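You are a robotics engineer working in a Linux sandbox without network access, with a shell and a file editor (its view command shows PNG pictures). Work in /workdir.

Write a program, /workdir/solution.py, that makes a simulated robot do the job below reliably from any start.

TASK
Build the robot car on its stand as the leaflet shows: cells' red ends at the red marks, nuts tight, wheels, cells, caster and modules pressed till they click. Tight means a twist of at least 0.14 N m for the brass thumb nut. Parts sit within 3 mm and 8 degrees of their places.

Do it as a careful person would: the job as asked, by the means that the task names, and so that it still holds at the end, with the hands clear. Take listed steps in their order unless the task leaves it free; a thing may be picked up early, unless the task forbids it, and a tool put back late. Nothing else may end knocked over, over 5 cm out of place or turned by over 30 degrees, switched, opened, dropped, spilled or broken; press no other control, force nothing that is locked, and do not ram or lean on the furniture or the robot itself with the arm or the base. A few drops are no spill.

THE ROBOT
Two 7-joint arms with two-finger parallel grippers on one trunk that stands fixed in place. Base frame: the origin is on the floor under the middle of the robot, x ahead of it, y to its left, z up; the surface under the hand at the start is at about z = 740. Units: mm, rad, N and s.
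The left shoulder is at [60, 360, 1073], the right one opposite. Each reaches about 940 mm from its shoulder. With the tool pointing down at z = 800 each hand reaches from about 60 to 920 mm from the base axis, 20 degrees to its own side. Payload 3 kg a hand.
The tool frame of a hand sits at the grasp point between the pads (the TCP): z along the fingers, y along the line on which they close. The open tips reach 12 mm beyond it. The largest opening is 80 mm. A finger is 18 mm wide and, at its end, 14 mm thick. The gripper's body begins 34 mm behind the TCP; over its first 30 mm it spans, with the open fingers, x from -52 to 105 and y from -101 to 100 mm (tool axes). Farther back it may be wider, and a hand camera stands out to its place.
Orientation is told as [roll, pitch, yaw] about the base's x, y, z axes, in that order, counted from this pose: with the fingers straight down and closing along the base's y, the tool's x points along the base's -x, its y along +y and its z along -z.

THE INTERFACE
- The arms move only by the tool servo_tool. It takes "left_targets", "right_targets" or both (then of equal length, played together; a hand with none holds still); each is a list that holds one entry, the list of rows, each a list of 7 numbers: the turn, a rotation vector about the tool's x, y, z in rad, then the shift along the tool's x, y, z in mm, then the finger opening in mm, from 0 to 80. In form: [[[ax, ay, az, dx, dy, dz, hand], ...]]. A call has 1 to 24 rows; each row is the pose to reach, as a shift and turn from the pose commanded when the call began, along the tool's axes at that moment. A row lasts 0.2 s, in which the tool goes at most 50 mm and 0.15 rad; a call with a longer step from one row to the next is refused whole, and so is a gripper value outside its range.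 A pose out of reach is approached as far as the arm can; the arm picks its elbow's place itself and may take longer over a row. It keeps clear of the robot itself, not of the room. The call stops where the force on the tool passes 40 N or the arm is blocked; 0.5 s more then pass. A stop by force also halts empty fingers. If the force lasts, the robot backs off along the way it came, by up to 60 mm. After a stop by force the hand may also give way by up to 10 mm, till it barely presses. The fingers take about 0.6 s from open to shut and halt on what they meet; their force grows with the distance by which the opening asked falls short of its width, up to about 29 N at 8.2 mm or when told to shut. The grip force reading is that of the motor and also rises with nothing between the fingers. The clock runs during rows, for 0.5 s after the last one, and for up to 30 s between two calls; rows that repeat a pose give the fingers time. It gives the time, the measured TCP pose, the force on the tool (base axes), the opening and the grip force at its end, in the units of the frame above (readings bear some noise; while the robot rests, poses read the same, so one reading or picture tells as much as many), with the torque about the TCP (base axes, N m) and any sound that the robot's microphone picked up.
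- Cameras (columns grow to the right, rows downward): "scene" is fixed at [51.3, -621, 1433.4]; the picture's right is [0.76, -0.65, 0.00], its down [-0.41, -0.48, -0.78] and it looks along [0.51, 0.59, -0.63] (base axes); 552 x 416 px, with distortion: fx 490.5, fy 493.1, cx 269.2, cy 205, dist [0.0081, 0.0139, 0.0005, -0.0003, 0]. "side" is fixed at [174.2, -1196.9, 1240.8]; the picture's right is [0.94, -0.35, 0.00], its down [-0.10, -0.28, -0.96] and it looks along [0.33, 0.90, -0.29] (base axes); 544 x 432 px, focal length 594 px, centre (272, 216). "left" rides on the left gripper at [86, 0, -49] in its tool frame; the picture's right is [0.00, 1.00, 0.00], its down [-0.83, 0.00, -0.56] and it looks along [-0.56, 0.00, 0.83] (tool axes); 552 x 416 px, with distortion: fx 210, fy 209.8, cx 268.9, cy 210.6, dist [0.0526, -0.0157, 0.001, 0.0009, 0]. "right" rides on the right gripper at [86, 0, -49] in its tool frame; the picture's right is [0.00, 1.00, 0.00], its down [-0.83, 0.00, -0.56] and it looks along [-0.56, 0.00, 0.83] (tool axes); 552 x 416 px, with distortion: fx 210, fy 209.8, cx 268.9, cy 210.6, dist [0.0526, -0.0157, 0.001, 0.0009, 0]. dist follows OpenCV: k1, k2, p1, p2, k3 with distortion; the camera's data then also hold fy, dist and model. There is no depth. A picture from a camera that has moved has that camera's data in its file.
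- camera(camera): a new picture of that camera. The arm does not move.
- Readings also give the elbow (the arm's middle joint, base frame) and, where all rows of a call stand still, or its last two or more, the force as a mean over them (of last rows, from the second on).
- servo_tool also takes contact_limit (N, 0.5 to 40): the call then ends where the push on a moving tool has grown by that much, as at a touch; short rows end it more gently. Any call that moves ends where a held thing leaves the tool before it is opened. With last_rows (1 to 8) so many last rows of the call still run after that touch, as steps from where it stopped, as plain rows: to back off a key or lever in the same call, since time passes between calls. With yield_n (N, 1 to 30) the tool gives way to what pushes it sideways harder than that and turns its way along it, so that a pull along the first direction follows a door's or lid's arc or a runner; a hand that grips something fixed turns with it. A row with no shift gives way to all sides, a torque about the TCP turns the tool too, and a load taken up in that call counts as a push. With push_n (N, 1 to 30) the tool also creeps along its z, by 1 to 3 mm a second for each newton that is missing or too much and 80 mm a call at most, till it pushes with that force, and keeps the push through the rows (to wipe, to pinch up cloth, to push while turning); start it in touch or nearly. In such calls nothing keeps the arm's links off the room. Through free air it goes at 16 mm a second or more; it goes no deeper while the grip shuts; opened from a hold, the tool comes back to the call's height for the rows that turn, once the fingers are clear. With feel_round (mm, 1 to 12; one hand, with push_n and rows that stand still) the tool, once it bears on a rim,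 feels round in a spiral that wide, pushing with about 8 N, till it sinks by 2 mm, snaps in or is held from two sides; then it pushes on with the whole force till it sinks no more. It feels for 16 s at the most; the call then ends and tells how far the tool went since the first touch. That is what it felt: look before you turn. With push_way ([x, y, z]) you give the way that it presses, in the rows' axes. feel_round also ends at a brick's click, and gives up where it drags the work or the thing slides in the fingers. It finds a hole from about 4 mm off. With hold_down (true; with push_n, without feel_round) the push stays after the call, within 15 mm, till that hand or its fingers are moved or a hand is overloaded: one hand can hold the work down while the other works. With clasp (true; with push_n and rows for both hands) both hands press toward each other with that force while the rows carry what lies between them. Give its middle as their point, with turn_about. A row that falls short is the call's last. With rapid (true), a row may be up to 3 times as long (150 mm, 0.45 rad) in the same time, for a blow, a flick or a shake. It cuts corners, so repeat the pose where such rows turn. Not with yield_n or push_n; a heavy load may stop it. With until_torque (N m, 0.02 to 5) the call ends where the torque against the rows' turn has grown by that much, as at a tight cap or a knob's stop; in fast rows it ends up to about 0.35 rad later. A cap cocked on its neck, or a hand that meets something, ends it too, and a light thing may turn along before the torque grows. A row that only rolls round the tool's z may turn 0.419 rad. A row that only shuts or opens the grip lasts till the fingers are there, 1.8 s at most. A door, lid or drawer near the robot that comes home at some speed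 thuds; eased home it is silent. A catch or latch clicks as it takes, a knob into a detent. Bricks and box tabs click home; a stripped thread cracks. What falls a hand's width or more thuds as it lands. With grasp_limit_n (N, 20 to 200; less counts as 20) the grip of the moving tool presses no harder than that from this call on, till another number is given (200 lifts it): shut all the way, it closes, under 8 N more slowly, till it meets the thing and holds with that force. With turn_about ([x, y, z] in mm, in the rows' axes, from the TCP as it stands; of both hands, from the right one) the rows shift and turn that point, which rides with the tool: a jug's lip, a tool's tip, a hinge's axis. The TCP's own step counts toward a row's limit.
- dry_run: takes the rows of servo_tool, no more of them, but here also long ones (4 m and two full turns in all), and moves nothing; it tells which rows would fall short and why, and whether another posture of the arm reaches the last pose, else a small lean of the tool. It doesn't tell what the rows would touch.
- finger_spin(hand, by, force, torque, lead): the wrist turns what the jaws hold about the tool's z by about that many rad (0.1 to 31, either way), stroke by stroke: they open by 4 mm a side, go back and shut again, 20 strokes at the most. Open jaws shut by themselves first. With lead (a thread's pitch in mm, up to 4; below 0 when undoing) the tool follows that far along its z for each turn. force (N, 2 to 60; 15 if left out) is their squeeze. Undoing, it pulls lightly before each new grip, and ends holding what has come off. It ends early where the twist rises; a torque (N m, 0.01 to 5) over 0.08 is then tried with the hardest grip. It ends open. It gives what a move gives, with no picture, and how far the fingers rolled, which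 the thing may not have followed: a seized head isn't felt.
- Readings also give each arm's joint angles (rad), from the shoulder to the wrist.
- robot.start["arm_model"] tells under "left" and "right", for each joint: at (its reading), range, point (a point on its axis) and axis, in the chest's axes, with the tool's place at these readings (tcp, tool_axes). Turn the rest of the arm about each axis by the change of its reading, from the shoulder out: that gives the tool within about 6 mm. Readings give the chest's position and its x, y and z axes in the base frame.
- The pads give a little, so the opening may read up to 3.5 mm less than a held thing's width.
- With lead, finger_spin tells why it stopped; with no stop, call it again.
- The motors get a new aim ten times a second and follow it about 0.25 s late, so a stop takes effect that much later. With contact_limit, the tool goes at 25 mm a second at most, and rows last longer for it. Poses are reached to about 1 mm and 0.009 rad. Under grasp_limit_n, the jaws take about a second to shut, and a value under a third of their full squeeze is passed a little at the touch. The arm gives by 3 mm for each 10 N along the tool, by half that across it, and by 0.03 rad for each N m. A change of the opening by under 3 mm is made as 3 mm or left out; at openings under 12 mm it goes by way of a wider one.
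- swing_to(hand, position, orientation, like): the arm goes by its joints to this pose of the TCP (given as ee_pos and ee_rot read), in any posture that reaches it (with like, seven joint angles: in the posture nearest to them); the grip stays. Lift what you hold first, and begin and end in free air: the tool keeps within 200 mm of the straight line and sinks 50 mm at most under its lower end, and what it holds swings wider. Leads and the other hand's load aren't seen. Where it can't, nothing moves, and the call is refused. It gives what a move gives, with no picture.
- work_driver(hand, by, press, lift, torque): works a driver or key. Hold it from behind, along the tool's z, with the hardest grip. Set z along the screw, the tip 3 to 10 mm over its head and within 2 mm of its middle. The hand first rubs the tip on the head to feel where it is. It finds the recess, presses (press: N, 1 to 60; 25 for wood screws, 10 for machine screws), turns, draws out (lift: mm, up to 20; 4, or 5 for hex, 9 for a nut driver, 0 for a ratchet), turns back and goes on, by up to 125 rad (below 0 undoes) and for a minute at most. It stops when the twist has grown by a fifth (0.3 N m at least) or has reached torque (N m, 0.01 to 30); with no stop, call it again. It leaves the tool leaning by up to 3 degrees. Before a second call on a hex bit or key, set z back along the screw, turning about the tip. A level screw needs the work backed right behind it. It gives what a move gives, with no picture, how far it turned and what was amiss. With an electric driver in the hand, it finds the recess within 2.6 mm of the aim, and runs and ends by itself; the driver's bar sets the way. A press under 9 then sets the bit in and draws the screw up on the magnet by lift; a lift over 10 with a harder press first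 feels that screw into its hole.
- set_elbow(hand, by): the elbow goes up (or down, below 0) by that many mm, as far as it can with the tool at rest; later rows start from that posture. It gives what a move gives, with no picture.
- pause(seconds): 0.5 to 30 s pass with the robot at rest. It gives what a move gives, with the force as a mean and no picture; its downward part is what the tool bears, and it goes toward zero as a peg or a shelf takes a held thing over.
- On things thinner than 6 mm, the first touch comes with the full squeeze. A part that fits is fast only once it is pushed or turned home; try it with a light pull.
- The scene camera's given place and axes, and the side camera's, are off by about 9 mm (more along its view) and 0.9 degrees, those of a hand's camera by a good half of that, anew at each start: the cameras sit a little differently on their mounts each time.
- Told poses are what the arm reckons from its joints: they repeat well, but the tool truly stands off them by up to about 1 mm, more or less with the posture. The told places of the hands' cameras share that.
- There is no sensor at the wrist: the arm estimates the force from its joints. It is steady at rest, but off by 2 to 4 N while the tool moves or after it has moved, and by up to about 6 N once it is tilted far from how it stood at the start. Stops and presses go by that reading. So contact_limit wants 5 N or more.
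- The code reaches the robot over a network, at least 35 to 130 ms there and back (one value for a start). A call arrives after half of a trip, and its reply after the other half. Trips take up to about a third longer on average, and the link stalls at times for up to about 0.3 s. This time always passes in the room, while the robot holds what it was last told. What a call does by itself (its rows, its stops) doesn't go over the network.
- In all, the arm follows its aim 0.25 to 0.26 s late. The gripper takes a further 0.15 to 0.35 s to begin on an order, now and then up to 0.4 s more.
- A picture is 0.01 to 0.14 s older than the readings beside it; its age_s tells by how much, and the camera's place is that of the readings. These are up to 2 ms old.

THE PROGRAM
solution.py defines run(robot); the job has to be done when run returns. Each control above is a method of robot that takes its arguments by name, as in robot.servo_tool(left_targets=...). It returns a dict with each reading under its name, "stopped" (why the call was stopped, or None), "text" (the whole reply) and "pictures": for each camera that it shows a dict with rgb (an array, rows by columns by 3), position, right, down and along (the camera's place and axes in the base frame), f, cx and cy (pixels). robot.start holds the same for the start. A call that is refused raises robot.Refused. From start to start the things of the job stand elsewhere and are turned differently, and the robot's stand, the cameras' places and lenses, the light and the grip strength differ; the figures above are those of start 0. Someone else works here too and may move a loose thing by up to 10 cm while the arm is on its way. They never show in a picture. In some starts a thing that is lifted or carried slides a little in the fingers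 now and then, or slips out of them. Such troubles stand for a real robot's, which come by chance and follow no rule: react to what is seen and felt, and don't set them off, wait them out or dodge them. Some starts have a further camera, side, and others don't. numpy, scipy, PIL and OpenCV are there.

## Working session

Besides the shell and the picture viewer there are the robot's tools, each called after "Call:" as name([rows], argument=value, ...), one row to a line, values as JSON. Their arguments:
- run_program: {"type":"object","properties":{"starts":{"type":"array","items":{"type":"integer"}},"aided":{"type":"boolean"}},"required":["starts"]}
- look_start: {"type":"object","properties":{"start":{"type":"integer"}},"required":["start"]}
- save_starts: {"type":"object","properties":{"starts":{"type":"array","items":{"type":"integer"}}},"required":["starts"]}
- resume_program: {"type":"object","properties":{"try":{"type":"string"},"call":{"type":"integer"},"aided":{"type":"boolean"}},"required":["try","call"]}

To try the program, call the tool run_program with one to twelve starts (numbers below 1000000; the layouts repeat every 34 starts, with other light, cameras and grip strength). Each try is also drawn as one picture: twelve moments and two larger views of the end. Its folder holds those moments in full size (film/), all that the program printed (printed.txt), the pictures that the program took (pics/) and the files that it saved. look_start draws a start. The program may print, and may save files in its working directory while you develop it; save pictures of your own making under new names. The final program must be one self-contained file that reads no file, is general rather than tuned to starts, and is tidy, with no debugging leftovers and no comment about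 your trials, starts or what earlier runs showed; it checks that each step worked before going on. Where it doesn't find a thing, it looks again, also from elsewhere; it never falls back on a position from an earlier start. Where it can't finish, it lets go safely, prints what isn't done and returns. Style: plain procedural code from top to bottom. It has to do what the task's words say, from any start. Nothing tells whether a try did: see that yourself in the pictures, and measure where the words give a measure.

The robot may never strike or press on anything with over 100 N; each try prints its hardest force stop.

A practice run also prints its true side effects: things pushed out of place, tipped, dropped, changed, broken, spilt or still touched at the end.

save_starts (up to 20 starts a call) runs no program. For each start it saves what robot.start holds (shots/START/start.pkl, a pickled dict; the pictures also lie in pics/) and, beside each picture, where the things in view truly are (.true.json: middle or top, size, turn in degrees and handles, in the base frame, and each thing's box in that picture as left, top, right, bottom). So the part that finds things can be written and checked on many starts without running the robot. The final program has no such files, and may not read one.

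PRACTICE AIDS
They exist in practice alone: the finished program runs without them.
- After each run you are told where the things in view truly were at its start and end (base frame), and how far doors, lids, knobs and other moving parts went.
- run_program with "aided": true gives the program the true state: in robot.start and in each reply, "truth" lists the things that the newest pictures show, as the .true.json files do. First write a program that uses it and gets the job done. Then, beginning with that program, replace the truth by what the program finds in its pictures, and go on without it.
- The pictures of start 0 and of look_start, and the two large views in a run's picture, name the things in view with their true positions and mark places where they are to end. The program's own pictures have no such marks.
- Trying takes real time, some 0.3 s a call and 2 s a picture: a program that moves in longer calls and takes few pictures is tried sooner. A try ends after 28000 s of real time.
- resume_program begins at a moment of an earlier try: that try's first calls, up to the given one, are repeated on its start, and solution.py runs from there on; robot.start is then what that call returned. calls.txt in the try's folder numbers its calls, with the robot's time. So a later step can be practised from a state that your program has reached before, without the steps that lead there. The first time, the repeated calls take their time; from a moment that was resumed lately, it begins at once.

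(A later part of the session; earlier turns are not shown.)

Call:
run_program(starts=[92,93,94,96,97,98,99,100,101,102,103,104])

```text
start 92: the program ran to its end; ended at 2639 s after 1531 calls; force stops 0; side effects: none; picture: runs/035_start92/film.png
truly, at the start (base frame, mm): gear motor middle [657.0, 378.0, 751.0], turned 23.0 degrees; gear motor middle [610.0, -214.0, 751.0], turned -29.0 degrees; upper deck middle [732.0, 152.0, 762.0], turned -87.0 degrees; lithium cell middle [536.0, 262.0, 749.0], turned 93.0 degrees; lithium cell middle [683.0, 233.0, 755.0], turned -87.0 degrees; ball caster middle [786.0, 297.0, 760.0], turned 79.0 degrees; car wheel middle [881.0, 377.0, 750.0], turned -167.0 degrees; car wheel middle [727.0, -246.0, 750.0], turned 76.0 degrees; brass thumb nut middle [822.0, -90.0, 747.0], turned 35.0 degrees; brass thumb nut middle [825.0, -312.0, 747.0], turned 37.0 degrees; car controller middle [535.0, -493.0, 747.0], turned 173.0 degrees; steering servo middle [686.0, -332.0, 747.0], turned -12.0 degrees; headlamp middle [753.0, -356.0, 746.0], turned -123.0 degrees; headlamp middle [859.0, -467.0, 746.0], turned -103.0 degrees; car buzzer middle [448.0, -278.0, 747.0], turned 146.0 degrees; radio module middle [837.0, -242.0, 744.0], turned -125.0 degrees
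truly, at the end (base frame, mm): gear motor middle [739.0, -23.0, 778.0], turned 0.0 degrees; gear motor middle [739.0, -116.0, 778.0], turned 0.0 degrees; upper deck middle [703.0, -70.0, 794.0], turned -90.0 degrees; lithium cell middle [734.0, -82.0, 776.0], turned 90.0 degrees; lithium cell middle [733.0, -57.0, 776.0], turned -90.0 degrees; ball caster middle [639.0, -69.0, 767.0], turned 166.0 degrees; car wheel middle [760.0, -134.0, 777.0], turned -177.0 degrees; car wheel middle [760.0, -5.0, 777.0], turned -179.0 degrees; brass thumb nut middle [676.0, -69.0, 801.0], turned 2.0 degrees; brass thumb nut middle [776.0, -69.0, 801.0], turned 41.0 degrees; car controller middle [727.0, -70.0, 801.0], turned -90.0 degrees; steering servo middle [648.0, -70.0, 811.0], turned -90.0 degrees; headlamp middle [624.0, -50.0, 805.0], turned -90.0 degrees; headlamp middle [624.0, -90.0, 805.0], turned -90.0 degrees; car buzzer middle [724.0, -110.0, 804.0], turned -91.0 degrees; radio module middle [724.0, -30.0, 811.0], turned -90.0 degrees
Stopped: the sonar can't be fitted. Parts not fitted: sonar.

start 93: the program ran to its end; ended at 2249 s after 1354 calls; force stops 0; side effects: none; picture: runs/035_start93/film.png
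truly, at the start (base frame, mm): gear motor middle [691.0, 347.0, 751.0], turned 35.0 degrees; gear motor middle [649.0, -184.0, 751.0], turned 12.0 degrees; upper deck middle [801.0, 99.0, 762.0], turned -99.0 degrees; lithium cell middle [704.0, 251.0, 753.0], turned -99.0 degrees; lithium cell middle [551.0, 225.0, 749.0], turned -112.0 degrees; ball caster middle [837.0, 206.0, 760.0], turned 55.0 degrees; car wheel middle [848.0, 410.0, 750.0], turned -49.0 degrees; car wheel middle [768.0, -211.0, 750.0], turned -122.0 degrees; brass thumb nut middle [849.0, -209.0, 747.0], turned -17.0 degrees; brass thumb nut middle [868.0, -285.0, 747.0], turned -112.0 degrees; car controller middle [518.0, -65.0, 747.0], turned 111.0 degrees; steering servo middle [890.0, -537.0, 747.0], turned 127.0 degrees; headlamp middle [858.0, -380.0, 746.0], turned 55.0 degrees; headlamp middle [899.0, -174.0, 746.0], turned -119.0 degrees; car buzzer middle [717.0, -341.0, 747.0], turned 138.0 degrees; radio module middle [933.0, -304.0, 744.0], turned 23.0 degrees
truly, at the end (base frame, mm): gear motor middle [787.0, -23.0, 778.0], turned 0.0 degrees; gear motor middle [788.0, -116.0, 778.0], turned 0.0 degrees; upper deck middle [751.0, -70.0, 794.0], turned -90.0 degrees; lithium cell middle [783.0, -57.0, 776.0], turned -89.0 degrees; lithium cell middle [783.0, -82.0, 776.0], turned -90.0 degrees; ball caster middle [689.0, -70.0, 767.0], turned 135.0 degrees; car wheel middle [809.0, -134.0, 777.0], turned 179.0 degrees; car wheel middle [808.0, -5.0, 777.0], turned 8.0 degrees; brass thumb nut middle [726.0, -70.0, 801.0], turned -29.0 degrees; brass thumb nut middle [826.0, -69.0, 801.0], turned -173.0 degrees; car controller middle [775.0, -70.0, 801.0], turned -90.0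 degrees; steering servo middle [696.0, -70.0, 811.0], turned 90.0 degrees; headlamp middle [673.0, -90.0, 805.0], turned -90.0 degrees; headlamp middle [673.0, -50.0, 805.0], turned -91.0 degrees; car buzzer middle [772.0, -110.0, 804.0], turned 90.0 degrees; radio module middle [772.0, -30.0, 811.0], turned -90.0 degrees
The car is built.

start 94: the program ran to its end; ended at 2454 s after 1405 calls; force stops 0; side effects: none; picture: runs/035_start94/film.png
truly, at the start (base frame, mm): gear motor middle [676.0, 378.0, 751.0], turned 1.0 degrees; gear motor middle [558.0, -117.0, 751.0], turned 19.0 degrees; upper deck middle [693.0, 128.0, 762.0], turned -101.0 degrees; lithium cell middle [702.0, 261.0, 756.0], turned -82.0 degrees; lithium cell middle [417.0, 223.0, 749.0], turned 146.0 degrees; ball caster middle [787.0, 259.0, 760.0], turned 101.0 degrees; car wheel middle [735.0, 451.0, 750.0], turned 161.0 degrees; car wheel middle [657.0, -127.0, 750.0], turned -21.0 degrees; brass thumb nut middle [801.0, -88.0, 747.0], turned 36.0 degrees; brass thumb nut middle [795.0, -204.0, 747.0], turned -35.0 degrees; car controller middle [418.0, -118.0, 747.0], turned -143.0 degrees; steering servo middle [668.0, -398.0, 747.0], turned 98.0 degrees; headlamp middle [698.0, -217.0, 746.0], turned 147.0 degrees; headlamp middle [850.0, -273.0, 746.0], turned 17.0 degrees; car buzzer middle [627.0, -263.0, 747.0], turned -20.0 degrees; radio module middle [723.0, -391.0, 744.0], turned -100.0 degrees
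truly, at the end (base frame, mm): gear motor middle [688.0, 26.0, 778.0], turned 0.0 degrees; gear motor middle [688.0, -67.0, 778.0], turned 0.0 degrees; upper deck middle [651.0, -21.0, 794.0], turned -91.0 degrees; lithium cell middle [683.0, -8.0, 776.0], turned -90.0 degrees; lithium cell middle [683.0, -33.0, 776.0], turned -90.0 degrees; ball caster middle [589.0, -20.0, 767.0], turned -135.0 degrees; car wheel middle [709.0, -86.0, 777.0], turned -4.0 degrees; car wheel middle [710.0, 44.0, 777.0], turned 5.0 degrees; brass thumb nut middle [626.0, -20.0, 801.0], turned -138.0 degrees; brass thumb nut middle [726.0, -21.0, 801.0], turned -34.0 degrees; car controller middle [675.0, -21.0, 801.0], turned -91.0 degrees; steering servo middle [596.0, -20.0, 811.0], turned -91.0 degrees; headlamp middle [573.0, 0.0, 805.0], turned -91.0 degrees; headlamp middle [573.0, -40.0, 805.0], turned -90.0 degrees; car buzzer middle [672.0, -61.0, 804.0], turned 89.0 degrees; radio module middle [673.0, 19.0, 811.0], turned -91.0 degrees
The car is built.

start 96: the program ran to its end; ended at 2232 s after 1366 calls; force stops 0; side effects: none; picture: runs/035_start96/film.png
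truly, at the start (base frame, mm): gear motor middle [516.0, 439.0, 751.0], turned -23.0 degrees; gear motor middle [687.0, -59.0, 751.0], turned 13.0 degrees; upper deck middle [687.0, 246.0, 762.0], turned -88.0 degrees; lithium cell middle [587.0, 374.0, 755.0], turned -14.0 degrees; lithium cell middle [399.0, 249.0, 749.0], turned -85.0 degrees; ball caster middle [701.0, 352.0, 760.0], turned -109.0 degrees; car wheel middle [753.0, 483.0, 750.0], turned -161.0 degrees; car wheel middle [671.0, -164.0, 750.0], turned -125.0 degrees; brass thumb nut middle [753.0, -31.0, 747.0], turned 32.0 degrees; brass thumb nut middle [800.0, -150.0, 747.0], turned 63.0 degrees; car controller middle [868.0, -291.0, 747.0], turned 27.0 degrees; steering servo middle [742.0, -322.0, 747.0], turned 143.0 degrees; headlamp middle [491.0, -229.0, 746.0], turned -94.0 degrees; headlamp middle [565.0, -273.0, 746.0], turned -152.0 degrees; car buzzer middle [794.0, -50.0, 747.0], turned -177.0 degrees; radio module middle [632.0, -266.0, 744.0], turned 12.0 degrees
truly, at the end (base frame, mm): gear motor middle [689.0, 127.0, 778.0], turned -1.0 degrees; gear motor middle [688.0, 33.0, 778.0], turned -1.0 degrees; upper deck middle [652.0, 80.0, 794.0], turned -91.0 degrees; lithium cell middle [683.0, 93.0, 776.0], turned -90.0 degrees; lithium cell middle [683.0, 67.0, 776.0], turned -90.0 degrees; ball caster middle [589.0, 81.0, 767.0], turned -113.0 degrees; car wheel middle [709.0, 15.0, 777.0], turned -48.0 degrees; car wheel middle [710.0, 144.0, 777.0], turned -2.0 degrees; brass thumb nut middle [626.0, 81.0, 801.0], turned -125.0 degrees; brass thumb nut middle [726.0, 80.0, 801.0], turned 44.0 degrees; car controller middle [676.0, 80.0, 801.0], turned -91.0 degrees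; steering servo middle [597.0, 81.0, 811.0], turned -90.0 degrees; headlamp middle [574.0, 101.0, 805.0], turned -91.0 degrees; headlamp middle [573.0, 61.0, 805.0], turned -91.0 degrees; car buzzer middle [672.0, 40.0, 804.0], turned -91.0 degrees; radio module middle [673.0, 120.0, 811.0], turned 90.0 degrees
The car is built.

start 97: the program ran to its end; ended at 2161 s after 1252 calls; force stops 0; side effects: none; picture: runs/035_start97/film.png
truly, at the start (base frame, mm): gear motor middle [574.0, 384.0, 751.0], turned -6.0 degrees; gear motor middle [724.0, -217.0, 751.0], turned 14.0 degrees; upper deck middle [703.0, 163.0, 762.0], turned -73.0 degrees; lithium cell middle [623.0, 274.0, 755.0], turned -73.0 degrees; lithium cell middle [636.0, 230.0, 755.0], turned -73.0 degrees; ball caster middle [702.0, 264.0, 760.0], turned -124.0 degrees; car wheel middle [803.0, 462.0, 750.0], turned 86.0 degrees; car wheel middle [824.0, -198.0, 750.0], turned 67.0 degrees; brass thumb nut middle [847.0, -58.0, 747.0], turned -160.0 degrees; brass thumb nut middle [847.0, -265.0, 747.0], turned -172.0 degrees; car controller middle [535.0, -192.0, 747.0], turned 121.0 degrees; steering servo middle [899.0, -447.0, 747.0], turned -66.0 degrees; headlamp middle [589.0, -408.0, 746.0], turned 156.0 degrees; headlamp middle [767.0, -111.0, 746.0], turned -8.0 degrees; car buzzer middle [726.0, -164.0, 747.0], turned -63.0 degrees; radio module middle [928.0, -343.0, 744.0], turned 119.0 degrees
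truly, at the end (base frame, mm): gear motor middle [738.0, 26.0, 778.0], turned -1.0 degrees; gear motor middle [737.0, -68.0, 778.0], turned -1.0 degrees; upper deck middle [701.0, -20.0, 794.0], turned -91.0 degrees; lithium cell middle [733.0, -33.0, 776.0], turned -91.0 degrees; lithium cell middle [733.0, -8.0, 776.0], turned -91.0 degrees; ball caster middle [639.0, -20.0, 767.0], turned -159.0 degrees; car wheel middle [758.0, -86.0, 777.0], turned 0.0 degrees; car wheel middle [760.0, 43.0, 777.0], turned -179.0 degrees; brass thumb nut middle [676.0, -20.0, 801.0], turned -164.0 degrees; brass thumb nut middle [776.0, -21.0, 801.0], turned 166.0 degrees; car controller middle [725.0, -21.0, 801.0], turned -91.0 degrees; steering servo middle [646.0, -19.0, 811.0], turned 89.0 degrees; headlamp middle [623.0, -39.0, 805.0], turned -91.0 degrees; headlamp middle [623.0, 1.0, 805.0], turned -91.0 degrees; car buzzer middle [722.0, -61.0, 804.0], turned -94.0 degrees; radio module middle [723.0, 19.0, 811.0], turned -91.0 degrees
The car is built.

start 98: the program ran to its end; ended at 2386 s after 1442 calls; force stops 0; side effects: none; picture: runs/035_start98/film.png
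truly, at the start (base frame, mm): gear motor middle [761.0, 324.0, 751.0], turned 7.0 degrees; gear motor middle [707.0, -228.0, 751.0], turned 7.0 degrees; upper deck middle [623.0, 109.0, 762.0], turned -114.0 degrees; lithium cell middle [634.0, 245.0, 755.0], turned -114.0 degrees; lithium cell middle [616.0, 204.0, 755.0], turned -114.0 degrees; ball caster middle [680.0, 191.0, 760.0], turned 97.0 degrees; car wheel middle [942.0, 324.0, 750.0], turned 52.0 degrees; car wheel middle [792.0, -174.0, 750.0], turned -107.0 degrees; brass thumb nut middle [890.0, -264.0, 747.0], turned 160.0 degrees; brass thumb nut middle [843.0, -357.0, 747.0], turned 74.0 degrees; car controller middle [552.0, -187.0, 747.0], turned 176.0 degrees; steering servo middle [779.0, -341.0, 747.0], turned 34.0 degrees; headlamp middle [611.0, -83.0, 746.0], turned 8.0 degrees; headlamp middle [915.0, -317.0, 746.0], turned -34.0 degrees; car buzzer middle [805.0, -243.0, 747.0], turned -64.0 degrees; radio module middle [885.0, -473.0, 744.0], turned -86.0 degrees
truly, at the end (base frame, mm): gear motor middle [788.0, -24.0, 778.0], turned 0.0 degrees; gear motor middle [788.0, -117.0, 778.0], turned 0.0 degrees; upper deck middle [752.0, -70.0, 794.0], turned -90.0 degrees; lithium cell middle [782.0, -83.0, 776.0], turned -89.0 degrees; lithium cell middle [782.0, -58.0, 776.0], turned -90.0 degrees; ball caster middle [688.0, -71.0, 767.0], turned 167.0 degrees; car wheel middle [809.0, -135.0, 777.0], turned 2.0 degrees; car wheel middle [809.0, -6.0, 777.0], turned 8.0 degrees; brass thumb nut middle [725.0, -71.0, 801.0], turned 122.0 degrees; brass thumb nut middle [825.0, -71.0, 801.0], turned 45.0 degrees; car controller middle [776.0, -70.0, 801.0], turned -90.0 degrees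; steering servo middle [697.0, -71.0, 811.0], turned 90.0 degrees; headlamp middle [673.0, -51.0, 805.0], turned -90.0 degrees; headlamp middle [673.0, -91.0, 805.0], turned -90.0 degrees; car buzzer middle [773.0, -110.0, 804.0], turned -91.0 degrees; radio module middle [772.0, -30.0, 811.0], turned -90.0 degrees
The car is built.

start 99: the program ran to its end; ended at 2190 s after 1283 calls; force stops 0; side effects: none; picture: runs/035_start99/film.png
truly, at the start (base frame, mm): gear motor middle [623.0, 337.0, 751.0], turned -34.0 degrees; gear motor middle [653.0, -278.0, 751.0], turned 17.0 degrees; upper deck middle [682.0, 114.0, 762.0], turned -107.0 degrees; lithium cell middle [743.0, 220.0, 755.0], turned 149.0 degrees; lithium cell middle [431.0, 188.0, 749.0], turned 153.0 degrees; ball caster middle [795.0, 213.0, 760.0], turned -135.0 degrees; car wheel middle [669.0, 454.0, 750.0], turned 157.0 degrees; car wheel middle [680.0, -160.0, 750.0], turned 117.0 degrees; brass thumb nut middle [772.0, -116.0, 747.0], turned -162.0 degrees; brass thumb nut middle [776.0, -174.0, 747.0], turned -52.0 degrees; car controller middle [533.0, -465.0, 747.0], turned -81.0 degrees; steering servo middle [743.0, -354.0, 747.0], turned 60.0 degrees; headlamp middle [748.0, -482.0, 746.0], turned 152.0 degrees; headlamp middle [440.0, -394.0, 746.0], turned 12.0 degrees; car buzzer middle [671.0, -493.0, 747.0], turned -12.0 degrees; radio module middle [728.0, -421.0, 744.0], turned 45.0 degrees
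truly, at the end (base frame, mm): gear motor middle [689.0, -23.0, 778.0], turned 0.0 degrees; gear motor middle [688.0, -116.0, 778.0], turned 0.0 degrees; upper deck middle [652.0, -70.0, 794.0], turned -90.0 degrees; lithium cell middle [684.0, -57.0, 776.0], turned -90.0 degrees; lithium cell middle [683.0, -82.0, 776.0], turned -89.0 degrees; ball caster middle [589.0, -69.0, 767.0], turned 135.0 degrees; car wheel middle [709.0, -134.0, 777.0], turned -1.0 degrees; car wheel middle [710.0, -5.0, 777.0], turned -169.0 degrees; brass thumb nut middle [626.0, -69.0, 801.0], turned 19.0 degrees; brass thumb nut middle [726.0, -70.0, 801.0], turned 109.0 degrees; car controller middle [676.0, -70.0, 801.0], turned -90.0 degrees; steering servo middle [597.0, -69.0, 811.0], turned -90.0 degrees; headlamp middle [574.0, -89.0, 805.0], turned -90.0 degrees; headlamp middle [574.0, -49.0, 805.0], turned -90.0 degrees; car buzzer middle [673.0, -110.0, 804.0], turned 89.0 degrees; radio module middle [673.0, -30.0, 811.0], turned 89.0 degrees
The car is built.

start 100: the program ran to its end; ended at 2117 s after 1238 calls; force stops 0; side effects: none; picture: runs/035_start100/film.png
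truly, at the start (base frame, mm): gear motor middle [513.0, 347.0, 751.0], turned -25.0 degrees; gear motor middle [588.0, -223.0, 751.0], turned 4.0 degrees; upper deck middle [667.0, 131.0, 762.0], turned -90.0 degrees; lithium cell middle [554.0, 268.0, 753.0], turned 90.0 degrees; lithium cell middle [496.0, 187.0, 749.0], turned -155.0 degrees; ball caster middle [664.0, 218.0, 760.0], turned 98.0 degrees; car wheel middle [773.0, 366.0, 750.0], turned 166.0 degrees; car wheel middle [685.0, -232.0, 750.0], turned -26.0 degrees; brass thumb nut middle [803.0, -216.0, 747.0], turned 54.0 degrees; brass thumb nut middle [771.0, -276.0, 747.0], turned 35.0 degrees; car controller middle [505.0, -12.0, 747.0], turned -98.0 degrees; steering servo middle [670.0, -435.0, 747.0], turned -11.0 degrees; headlamp middle [499.0, -365.0, 746.0], turned -154.0 degrees; headlamp middle [711.0, -489.0, 746.0], turned 79.0 degrees; car buzzer middle [552.0, -172.0, 747.0], turned 93.0 degrees; radio module middle [622.0, -372.0, 744.0], turned 47.0 degrees
truly, at the end (base frame, mm): gear motor middle [688.0, -25.0, 778.0], turned -1.0 degrees; gear motor middle [687.0, -118.0, 778.0], turned -1.0 degrees; upper deck middle [652.0, -71.0, 794.0], turned -91.0 degrees; lithium cell middle [683.0, -84.0, 776.0], turned -91.0 degrees; lithium cell middle [683.0, -59.0, 776.0], turned -90.0 degrees; ball caster middle [589.0, -70.0, 767.0], turned -122.0 degrees; car wheel middle [708.0, -136.0, 777.0], turned -7.0 degrees; car wheel middle [710.0, -7.0, 777.0], turned 162.0 degrees; brass thumb nut middle [626.0, -70.0, 801.0], turned -141.0 degrees; brass thumb nut middle [726.0, -72.0, 801.0], turned -122.0 degrees; car controller middle [676.0, -71.0, 801.0], turned -91.0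 degrees; steering servo middle [597.0, -70.0, 811.0], turned 90.0 degrees; headlamp middle [574.0, -50.0, 805.0], turned -91.0 degrees; headlamp middle [574.0, -90.0, 805.0], turned -91.0 degrees; car buzzer middle [673.0, -111.0, 804.0], turned 91.0 degrees; radio module middle [673.0, -31.0, 811.0], turned 89.0 degrees
The car is built.

start 101: the program ran to its end; ended at 2623 s after 1523 calls; force stops 1, the hardest at 40 N; side effects: none; picture: runs/035_start101/film.png
truly, at the start (base frame, mm): gear motor middle [511.0, 430.0, 751.0], turned 12.0 degrees; gear motor middle [603.0, -145.0, 751.0], turned -15.0 degrees; upper deck middle [636.0, 236.0, 762.0], turned -94.0 degrees; lithium cell middle [558.0, 365.0, 755.0], turned -81.0 degrees; lithium cell middle [596.0, 322.0, 755.0], turned -94.0 degrees; ball caster middle [705.0, 378.0, 760.0], turned 49.0 degrees; car wheel middle [838.0, 507.0, 750.0], turned 163.0 degrees; car wheel middle [702.0, -148.0, 750.0], turned -97.0 degrees; brass thumb nut middle [707.0, -61.0, 747.0], turned -3.0 degrees; brass thumb nut middle [784.0, -21.0, 747.0], turned -105.0 degrees; car controller middle [624.0, -341.0, 747.0], turned 98.0 degrees; steering servo middle [528.0, 21.0, 747.0], turned -155.0 degrees; headlamp middle [910.0, -292.0, 746.0], turned 86.0 degrees; headlamp middle [475.0, -320.0, 746.0], turned -166.0 degrees; car buzzer middle [867.0, -351.0, 747.0], turned 124.0 degrees; radio module middle [880.0, -252.0, 744.0], turned -158.0 degrees
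truly, at the end (base frame, mm): gear motor middle [687.0, 77.0, 778.0], turned 1.0 degrees; gear motor middle [688.0, -16.0, 778.0], turned 1.0 degrees; upper deck middle [651.0, 30.0, 794.0], turned -89.0 degrees; lithium cell middle [683.0, 18.0, 776.0], turned -89.0 degrees; lithium cell middle [683.0, 43.0, 776.0], turned -89.0 degrees; ball caster middle [589.0, 29.0, 767.0], turned 165.0 degrees; car wheel middle [710.0, -34.0, 777.0], turned -16.0 degrees; car wheel middle [708.0, 95.0, 777.0], turned -2.0 degrees; brass thumb nut middle [726.0, 31.0, 801.0], turned -161.0 degrees; brass thumb nut middle [626.0, 30.0, 801.0], turned -98.0 degrees; car controller middle [675.0, 31.0, 801.0], turned -89.0 degrees; steering servo middle [596.0, 29.0, 811.0], turned 91.0 degrees; headlamp middle [573.0, 9.0, 805.0], turned -89.0 degrees; headlamp middle [573.0, 49.0, 805.0], turned -89.0 degrees; car buzzer middle [673.0, -10.0, 804.0], turned 90.0 degrees; radio module middle [672.0, 70.0, 811.0], turned 91.0 degrees
The car is built.

start 102: the program ran to its end; ended at 2192 s after 1238 calls; force stops 0; side effects: none; picture: runs/035_start102/film.png
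truly, at the start (base frame, mm): gear motor middle [508.0, 394.0, 751.0], turned -29.0 degrees; gear motor middle [622.0, -168.0, 751.0], turned 16.0 degrees; upper deck middle [671.0, 167.0, 762.0], turned -92.0 degrees; lithium cell middle [651.0, 302.0, 757.0], turned -120.0 degrees; lithium cell middle [486.0, 182.0, 749.0], turned -47.0 degrees; ball caster middle [709.0, 360.0, 754.0], turned -132.0 degrees; car wheel middle [618.0, 413.0, 750.0], turned -81.0 degrees; car wheel middle [756.0, -125.0, 750.0], turned 114.0 degrees; brass thumb nut middle [706.0, -212.0, 747.0], turned -146.0 degrees; brass thumb nut middle [781.0, -239.0, 747.0], turned -72.0 degrees; car controller middle [680.0, -401.0, 747.0], turned 130.0 degrees; steering servo middle [531.0, -298.0, 747.0], turned -123.0 degrees; headlamp middle [476.0, -17.0, 746.0], turned 101.0 degrees; headlamp middle [872.0, -323.0, 746.0], turned -173.0 degrees; car buzzer middle [479.0, -348.0, 747.0], turned -18.0 degrees; radio module middle [863.0, -267.0, 744.0], turned 8.0 degrees
truly, at the end (base frame, mm): gear motor middle [688.0, 26.0, 778.0], turned 0.0 degrees; gear motor middle [688.0, -67.0, 778.0], turned 0.0 degrees; upper deck middle [652.0, -21.0, 794.0], turned -90.0 degrees; lithium cell middle [683.0, -8.0, 776.0], turned -90.0 degrees; lithium cell middle [683.0, -33.0, 776.0], turned 90.0 degrees; ball caster middle [589.0, -21.0, 767.0], turned -135.0 degrees; car wheel middle [709.0, -85.0, 777.0], turned 0.0 degrees; car wheel middle [709.0, 44.0, 777.0], turned -178.0 degrees; brass thumb nut middle [626.0, -21.0, 801.0], turned -179.0 degrees; brass thumb nut middle [726.0, -20.0, 801.0], turned -88.0 degrees; car controller middle [676.0, -21.0, 801.0], turned -90.0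 degrees; steering servo middle [597.0, -20.0, 811.0], turned -89.0 degrees; headlamp middle [574.0, 0.0, 805.0], turned -90.0 degrees; headlamp middle [573.0, -40.0, 805.0], turned -91.0 degrees; car buzzer middle [672.0, -61.0, 804.0], turned 90.0 degrees; radio module middle [673.0, 19.0, 811.0], turned 90.0 degrees
The car is built.

start 103: the program ran to its end; ended at 2256 s after 1382 calls; force stops 0; side effects: none; picture: runs/035_start103/film.png
truly, at the start (base frame, mm): gear motor middle [667.0, 536.0, 751.0], turned -12.0 degrees; gear motor middle [624.0, -65.0, 751.0], turned 26.0 degrees; upper deck middle [734.0, 252.0, 762.0], turned -96.0 degrees; lithium cell middle [519.0, 378.0, 749.0], turned 158.0 degrees; lithium cell middle [689.0, 359.0, 757.0], turned 8.0 degrees; ball caster middle [762.0, 373.0, 760.0], turned -4.0 degrees; car wheel middle [852.0, 469.0, 750.0], turned -155.0 degrees; car wheel middle [740.0, -27.0, 750.0], turned -170.0 degrees; brass thumb nut middle [815.0, 28.0, 747.0], turned 173.0 degrees; brass thumb nut middle [827.0, -120.0, 747.0], turned -6.0 degrees; car controller middle [554.0, -156.0, 747.0], turned -147.0 degrees; steering servo middle [431.0, -169.0, 747.0], turned 69.0 degrees; headlamp middle [774.0, -125.0, 746.0], turned 37.0 degrees; headlamp middle [780.0, -179.0, 746.0], turned 55.0 degrees; car buzzer middle [849.0, -63.0, 747.0], turned -171.0 degrees; radio module middle [857.0, -205.0, 744.0], turned 10.0 degrees
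truly, at the end (base frame, mm): gear motor middle [738.0, 127.0, 778.0], turned 0.0 degrees; gear motor middle [738.0, 34.0, 778.0], turned 0.0 degrees; upper deck middle [701.0, 80.0, 794.0], turned -90.0 degrees; lithium cell middle [733.0, 68.0, 776.0], turned -90.0 degrees; lithium cell middle [733.0, 93.0, 776.0], turned -90.0 degrees; ball caster middle [639.0, 81.0, 767.0], turned 150.0 degrees; car wheel middle [759.0, 16.0, 777.0], turned -162.0 degrees; car wheel middle [759.0, 145.0, 777.0], turned 175.0 degrees; brass thumb nut middle [676.0, 81.0, 801.0], turned -28.0 degrees; brass thumb nut middle [776.0, 81.0, 801.0], turned -24.0 degrees; car controller middle [725.0, 80.0, 801.0], turned -90.0 degrees; steering servo middle [646.0, 80.0, 811.0], turned 90.0 degrees; headlamp middle [623.0, 100.0, 805.0], turned -89.0 degrees; headlamp middle [623.0, 60.0, 805.0], turned -89.0 degrees; car buzzer middle [723.0, 40.0, 804.0], turned -88.0 degrees; radio module middle [722.0, 120.0, 811.0], turned 90.0 degrees
The car is built.

start 104: the program ran to its end; ended at 2122 s after 1220 calls; force stops 0; side effects: none; picture: runs/035_start104/film.png
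truly, at the start (base frame, mm): gear motor middle [610.0, 334.0, 751.0], turned 26.0 degrees; gear motor middle [480.0, -109.0, 751.0], turned 35.0 degrees; upper deck middle [632.0, 88.0, 762.0], turned -79.0 degrees; lithium cell middle [457.0, 288.0, 749.0], turned 42.0 degrees; lithium cell middle [585.0, 191.0, 757.0], turned 60.0 degrees; ball caster middle [634.0, 285.0, 754.0], turned 177.0 degrees; car wheel middle [577.0, 413.0, 750.0], turned 90.0 degrees; car wheel middle [690.0, -164.0, 750.0], turned -35.0 degrees; brass thumb nut middle [792.0, -142.0, 747.0], turned 122.0 degrees; brass thumb nut middle [777.0, -220.0, 747.0], turned -146.0 degrees; car controller middle [783.0, -64.0, 747.0], turned -15.0 degrees; steering servo middle [674.0, -460.0, 747.0], turned -22.0 degrees; headlamp middle [711.0, -261.0, 746.0], turned -100.0 degrees; headlamp middle [785.0, -296.0, 746.0], turned -43.0 degrees; car buzzer middle [542.0, -505.0, 747.0], turned -45.0 degrees; radio module middle [693.0, -387.0, 744.0], turned 115.0 degrees
truly, at the end (base frame, mm): gear motor middle [689.0, -23.0, 778.0], turned 0.0 degrees; gear motor middle [689.0, -116.0, 778.0], turned 0.0 degrees; upper deck middle [653.0, -70.0, 794.0], turned -90.0 degrees; lithium cell middle [684.0, -82.0, 776.0], turned -90.0 degrees; lithium cell middle [683.0, -57.0, 776.0], turned -90.0 degrees; ball caster middle [590.0, -70.0, 767.0], turned 90.0 degrees; car wheel middle [710.0, -134.0, 777.0], turned 7.0 degrees; car wheel middle [710.0, -5.0, 777.0], turned 7.0 degrees; brass thumb nut middle [627.0, -70.0, 801.0], turned -51.0 degrees; brass thumb nut middle [727.0, -70.0, 801.0], turned -147.0 degrees; car controller middle [677.0, -70.0, 801.0], turned -90.0 degrees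; steering servo middle [598.0, -71.0, 811.0], turned -90.0 degrees; headlamp middle [575.0, -51.0, 805.0], turned -90.0 degrees; headlamp middle [575.0, -91.0, 805.0], turned -89.0 degrees; car buzzer middle [674.0, -110.0, 804.0], turned 90.0 degrees; radio module middle [674.0, -30.0, 811.0], turned 90.0 degrees
The car is built.
```

```bash
cd /workdir; ls; ls runs | tail -20; cmp solution.py dev/solution_035.py && echo same
```

```text
__pycache__
dev
mk.sh
pics
runs
shots
solution.py
src
src_020
src_026
src_027
src_028
src_030
src_035
start0
tab.py
tab2.py
v
030_start90
030_start91
030_start95
031_start84
032_start84
033_start84
034_start84
035_start100
035_start101
035_start102
035_start103
035_start104
035_start92
035_start93
035_start94
035_start96
035_start97
035_start98
035_start99
hack84
same
```

```bash
cd /workdir; ls runs/035_start92 runs/035_start92/film; ls runs/035_start92/pics | wc -l; cat runs/035_start92/printed.txt; tail -40 runs/035_start92/calls.txt | cut -c1-250
```

```text
runs/035_start92:
calls.txt
film
film.png
pics
printed.txt
solution.py

runs/035_start92/film:
00_0s.png
01_65s.png
02_138s.png
03_218s.png
04_336s.png
05_634s.png
06_781s.png
07_1107s.png
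08_1422s.png
09_1750s.png
10_2401s.png
11_2639s.png
580
Stopped: the sonar can't be fitted. Parts not fitted: sonar.
1491 2554.7 s swing_to
1492 2555.7 s pause
1493 2555.8 s camera
1494 2557.2 s servo_tool
1495 2557.2 s camera
1496 2558.6 s servo_tool
1497 2561.6 s servo_tool
1498 2561.6 s camera
1499 2562.6 s servo_tool
1500 2564.4 s servo_tool
1501 2566.2 s servo_tool
1502 2567.7 s servo_tool
1503 2568.7 s servo_tool
1504 2568.7 s camera
1505 2570.3 s servo_tool
1506 2571.8 s swing_to
1507 2573.9 s servo_tool
1508 2575.3 s swing_to
1509 2576.3 s pause
1510 2577.3 s servo_tool
1511 2577.3 s camera
1512 2579.1 s servo_tool
1513 2580.1 s servo_tool
1514 2581.0 s servo_tool
1515 2581.1 s camera
1516 2588.1 s swing_to
1517 2589.2 s pause
1518 2589.2 s camera
1519 2591.4 s servo_tool
1520 2591.4 s camera
1521 2592.8 s servo_tool
1522 2612.0 s swing_to
1523 2613.1 s pause
1524 2613.1 s camera
1525 2614.5 s servo_tool
1526 2614.6 s camera
1527 2616.0 s servo_tool
1528 2636.1 s swing_to
1529 2638.3 s swing_to
1530 2639.3 s pause
```

View /workdir/runs/035_start92/film.png

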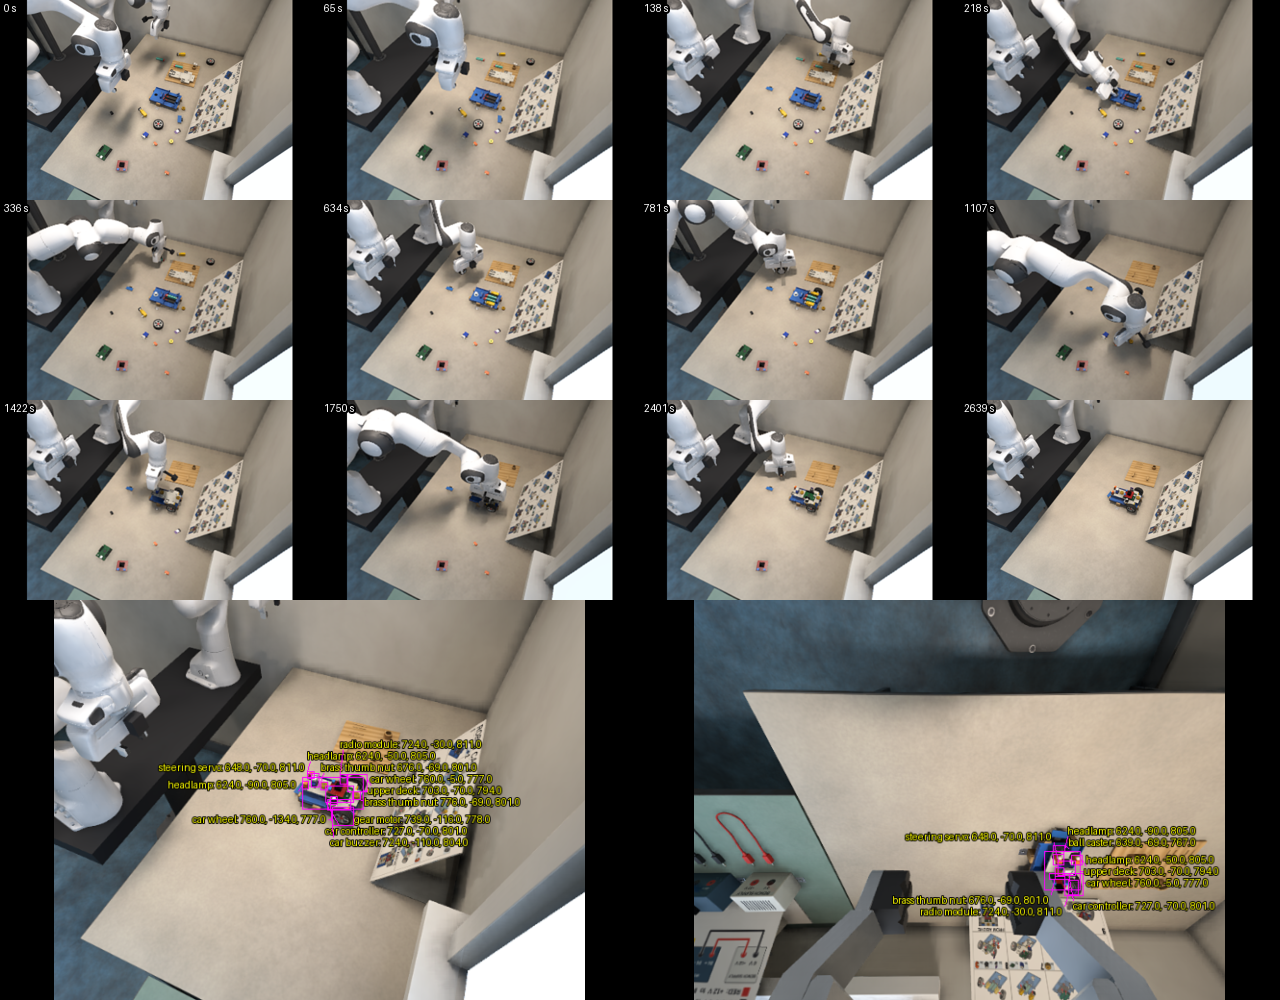

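```bash
cd /workdir; ls runs/035_start92/pics | tail -40; wc -l src/*
```

```text
905_right.json
905_right.png
907_right.json
907_right.png
912_right.json
912_right.png
914_right.json
914_right.png
917_right.json
917_right.png
923_right.json
923_right.png
927_right.json
927_right.png
929_right.json
929_right.png
949_left.json
949_left.png
951_left.json
951_left.png
954_left.json
954_left.png
960_left.json
960_left.png
966_left.json
966_left.png
972_left.json
972_left.png
978_right.json
978_right.png
980_right.json
980_right.png
986_right.json
986_right.png
988_right.json
988_right.png
991_right.json
991_right.png
997_right.json
997_right.png
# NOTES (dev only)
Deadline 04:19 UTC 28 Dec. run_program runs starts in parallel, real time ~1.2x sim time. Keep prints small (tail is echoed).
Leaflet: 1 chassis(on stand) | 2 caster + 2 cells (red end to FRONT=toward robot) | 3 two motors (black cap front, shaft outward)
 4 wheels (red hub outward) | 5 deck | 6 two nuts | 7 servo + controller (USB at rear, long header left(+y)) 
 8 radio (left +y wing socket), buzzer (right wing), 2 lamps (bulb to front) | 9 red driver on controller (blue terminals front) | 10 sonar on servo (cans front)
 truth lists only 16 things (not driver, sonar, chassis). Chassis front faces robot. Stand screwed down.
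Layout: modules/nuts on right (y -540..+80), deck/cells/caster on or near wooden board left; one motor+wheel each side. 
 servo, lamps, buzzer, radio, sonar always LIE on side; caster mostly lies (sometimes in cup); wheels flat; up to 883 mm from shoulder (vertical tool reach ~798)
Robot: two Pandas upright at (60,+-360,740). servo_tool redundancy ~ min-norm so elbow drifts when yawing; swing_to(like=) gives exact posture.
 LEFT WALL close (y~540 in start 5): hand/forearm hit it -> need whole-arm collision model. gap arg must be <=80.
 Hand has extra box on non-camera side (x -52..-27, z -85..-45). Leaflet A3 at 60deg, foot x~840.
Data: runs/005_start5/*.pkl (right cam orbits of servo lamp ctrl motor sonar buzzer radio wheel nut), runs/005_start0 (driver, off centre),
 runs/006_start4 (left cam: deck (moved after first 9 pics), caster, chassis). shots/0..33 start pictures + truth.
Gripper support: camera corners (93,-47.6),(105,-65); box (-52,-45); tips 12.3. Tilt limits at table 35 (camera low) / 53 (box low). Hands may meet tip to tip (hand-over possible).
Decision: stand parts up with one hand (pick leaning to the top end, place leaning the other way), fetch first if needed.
Models final in src/b_models.py. Finger model + nominal mount N gives camera mount to .3mm/.2deg (needs good init; sigma>3 diverges). Told camera vs told tool differ ~1mm in base frame.
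   165 src/a_geom.py
   154 src/b_models.py
    29 src/b_steps.py
   194 src/c_render.py
   428 src/d_find.py
   212 src/e_arm.py
   409 src/f_plan.py
   180 src/g_move.py
   269 src/h_track.py
   595 src/i_job.py
  2635 total
```

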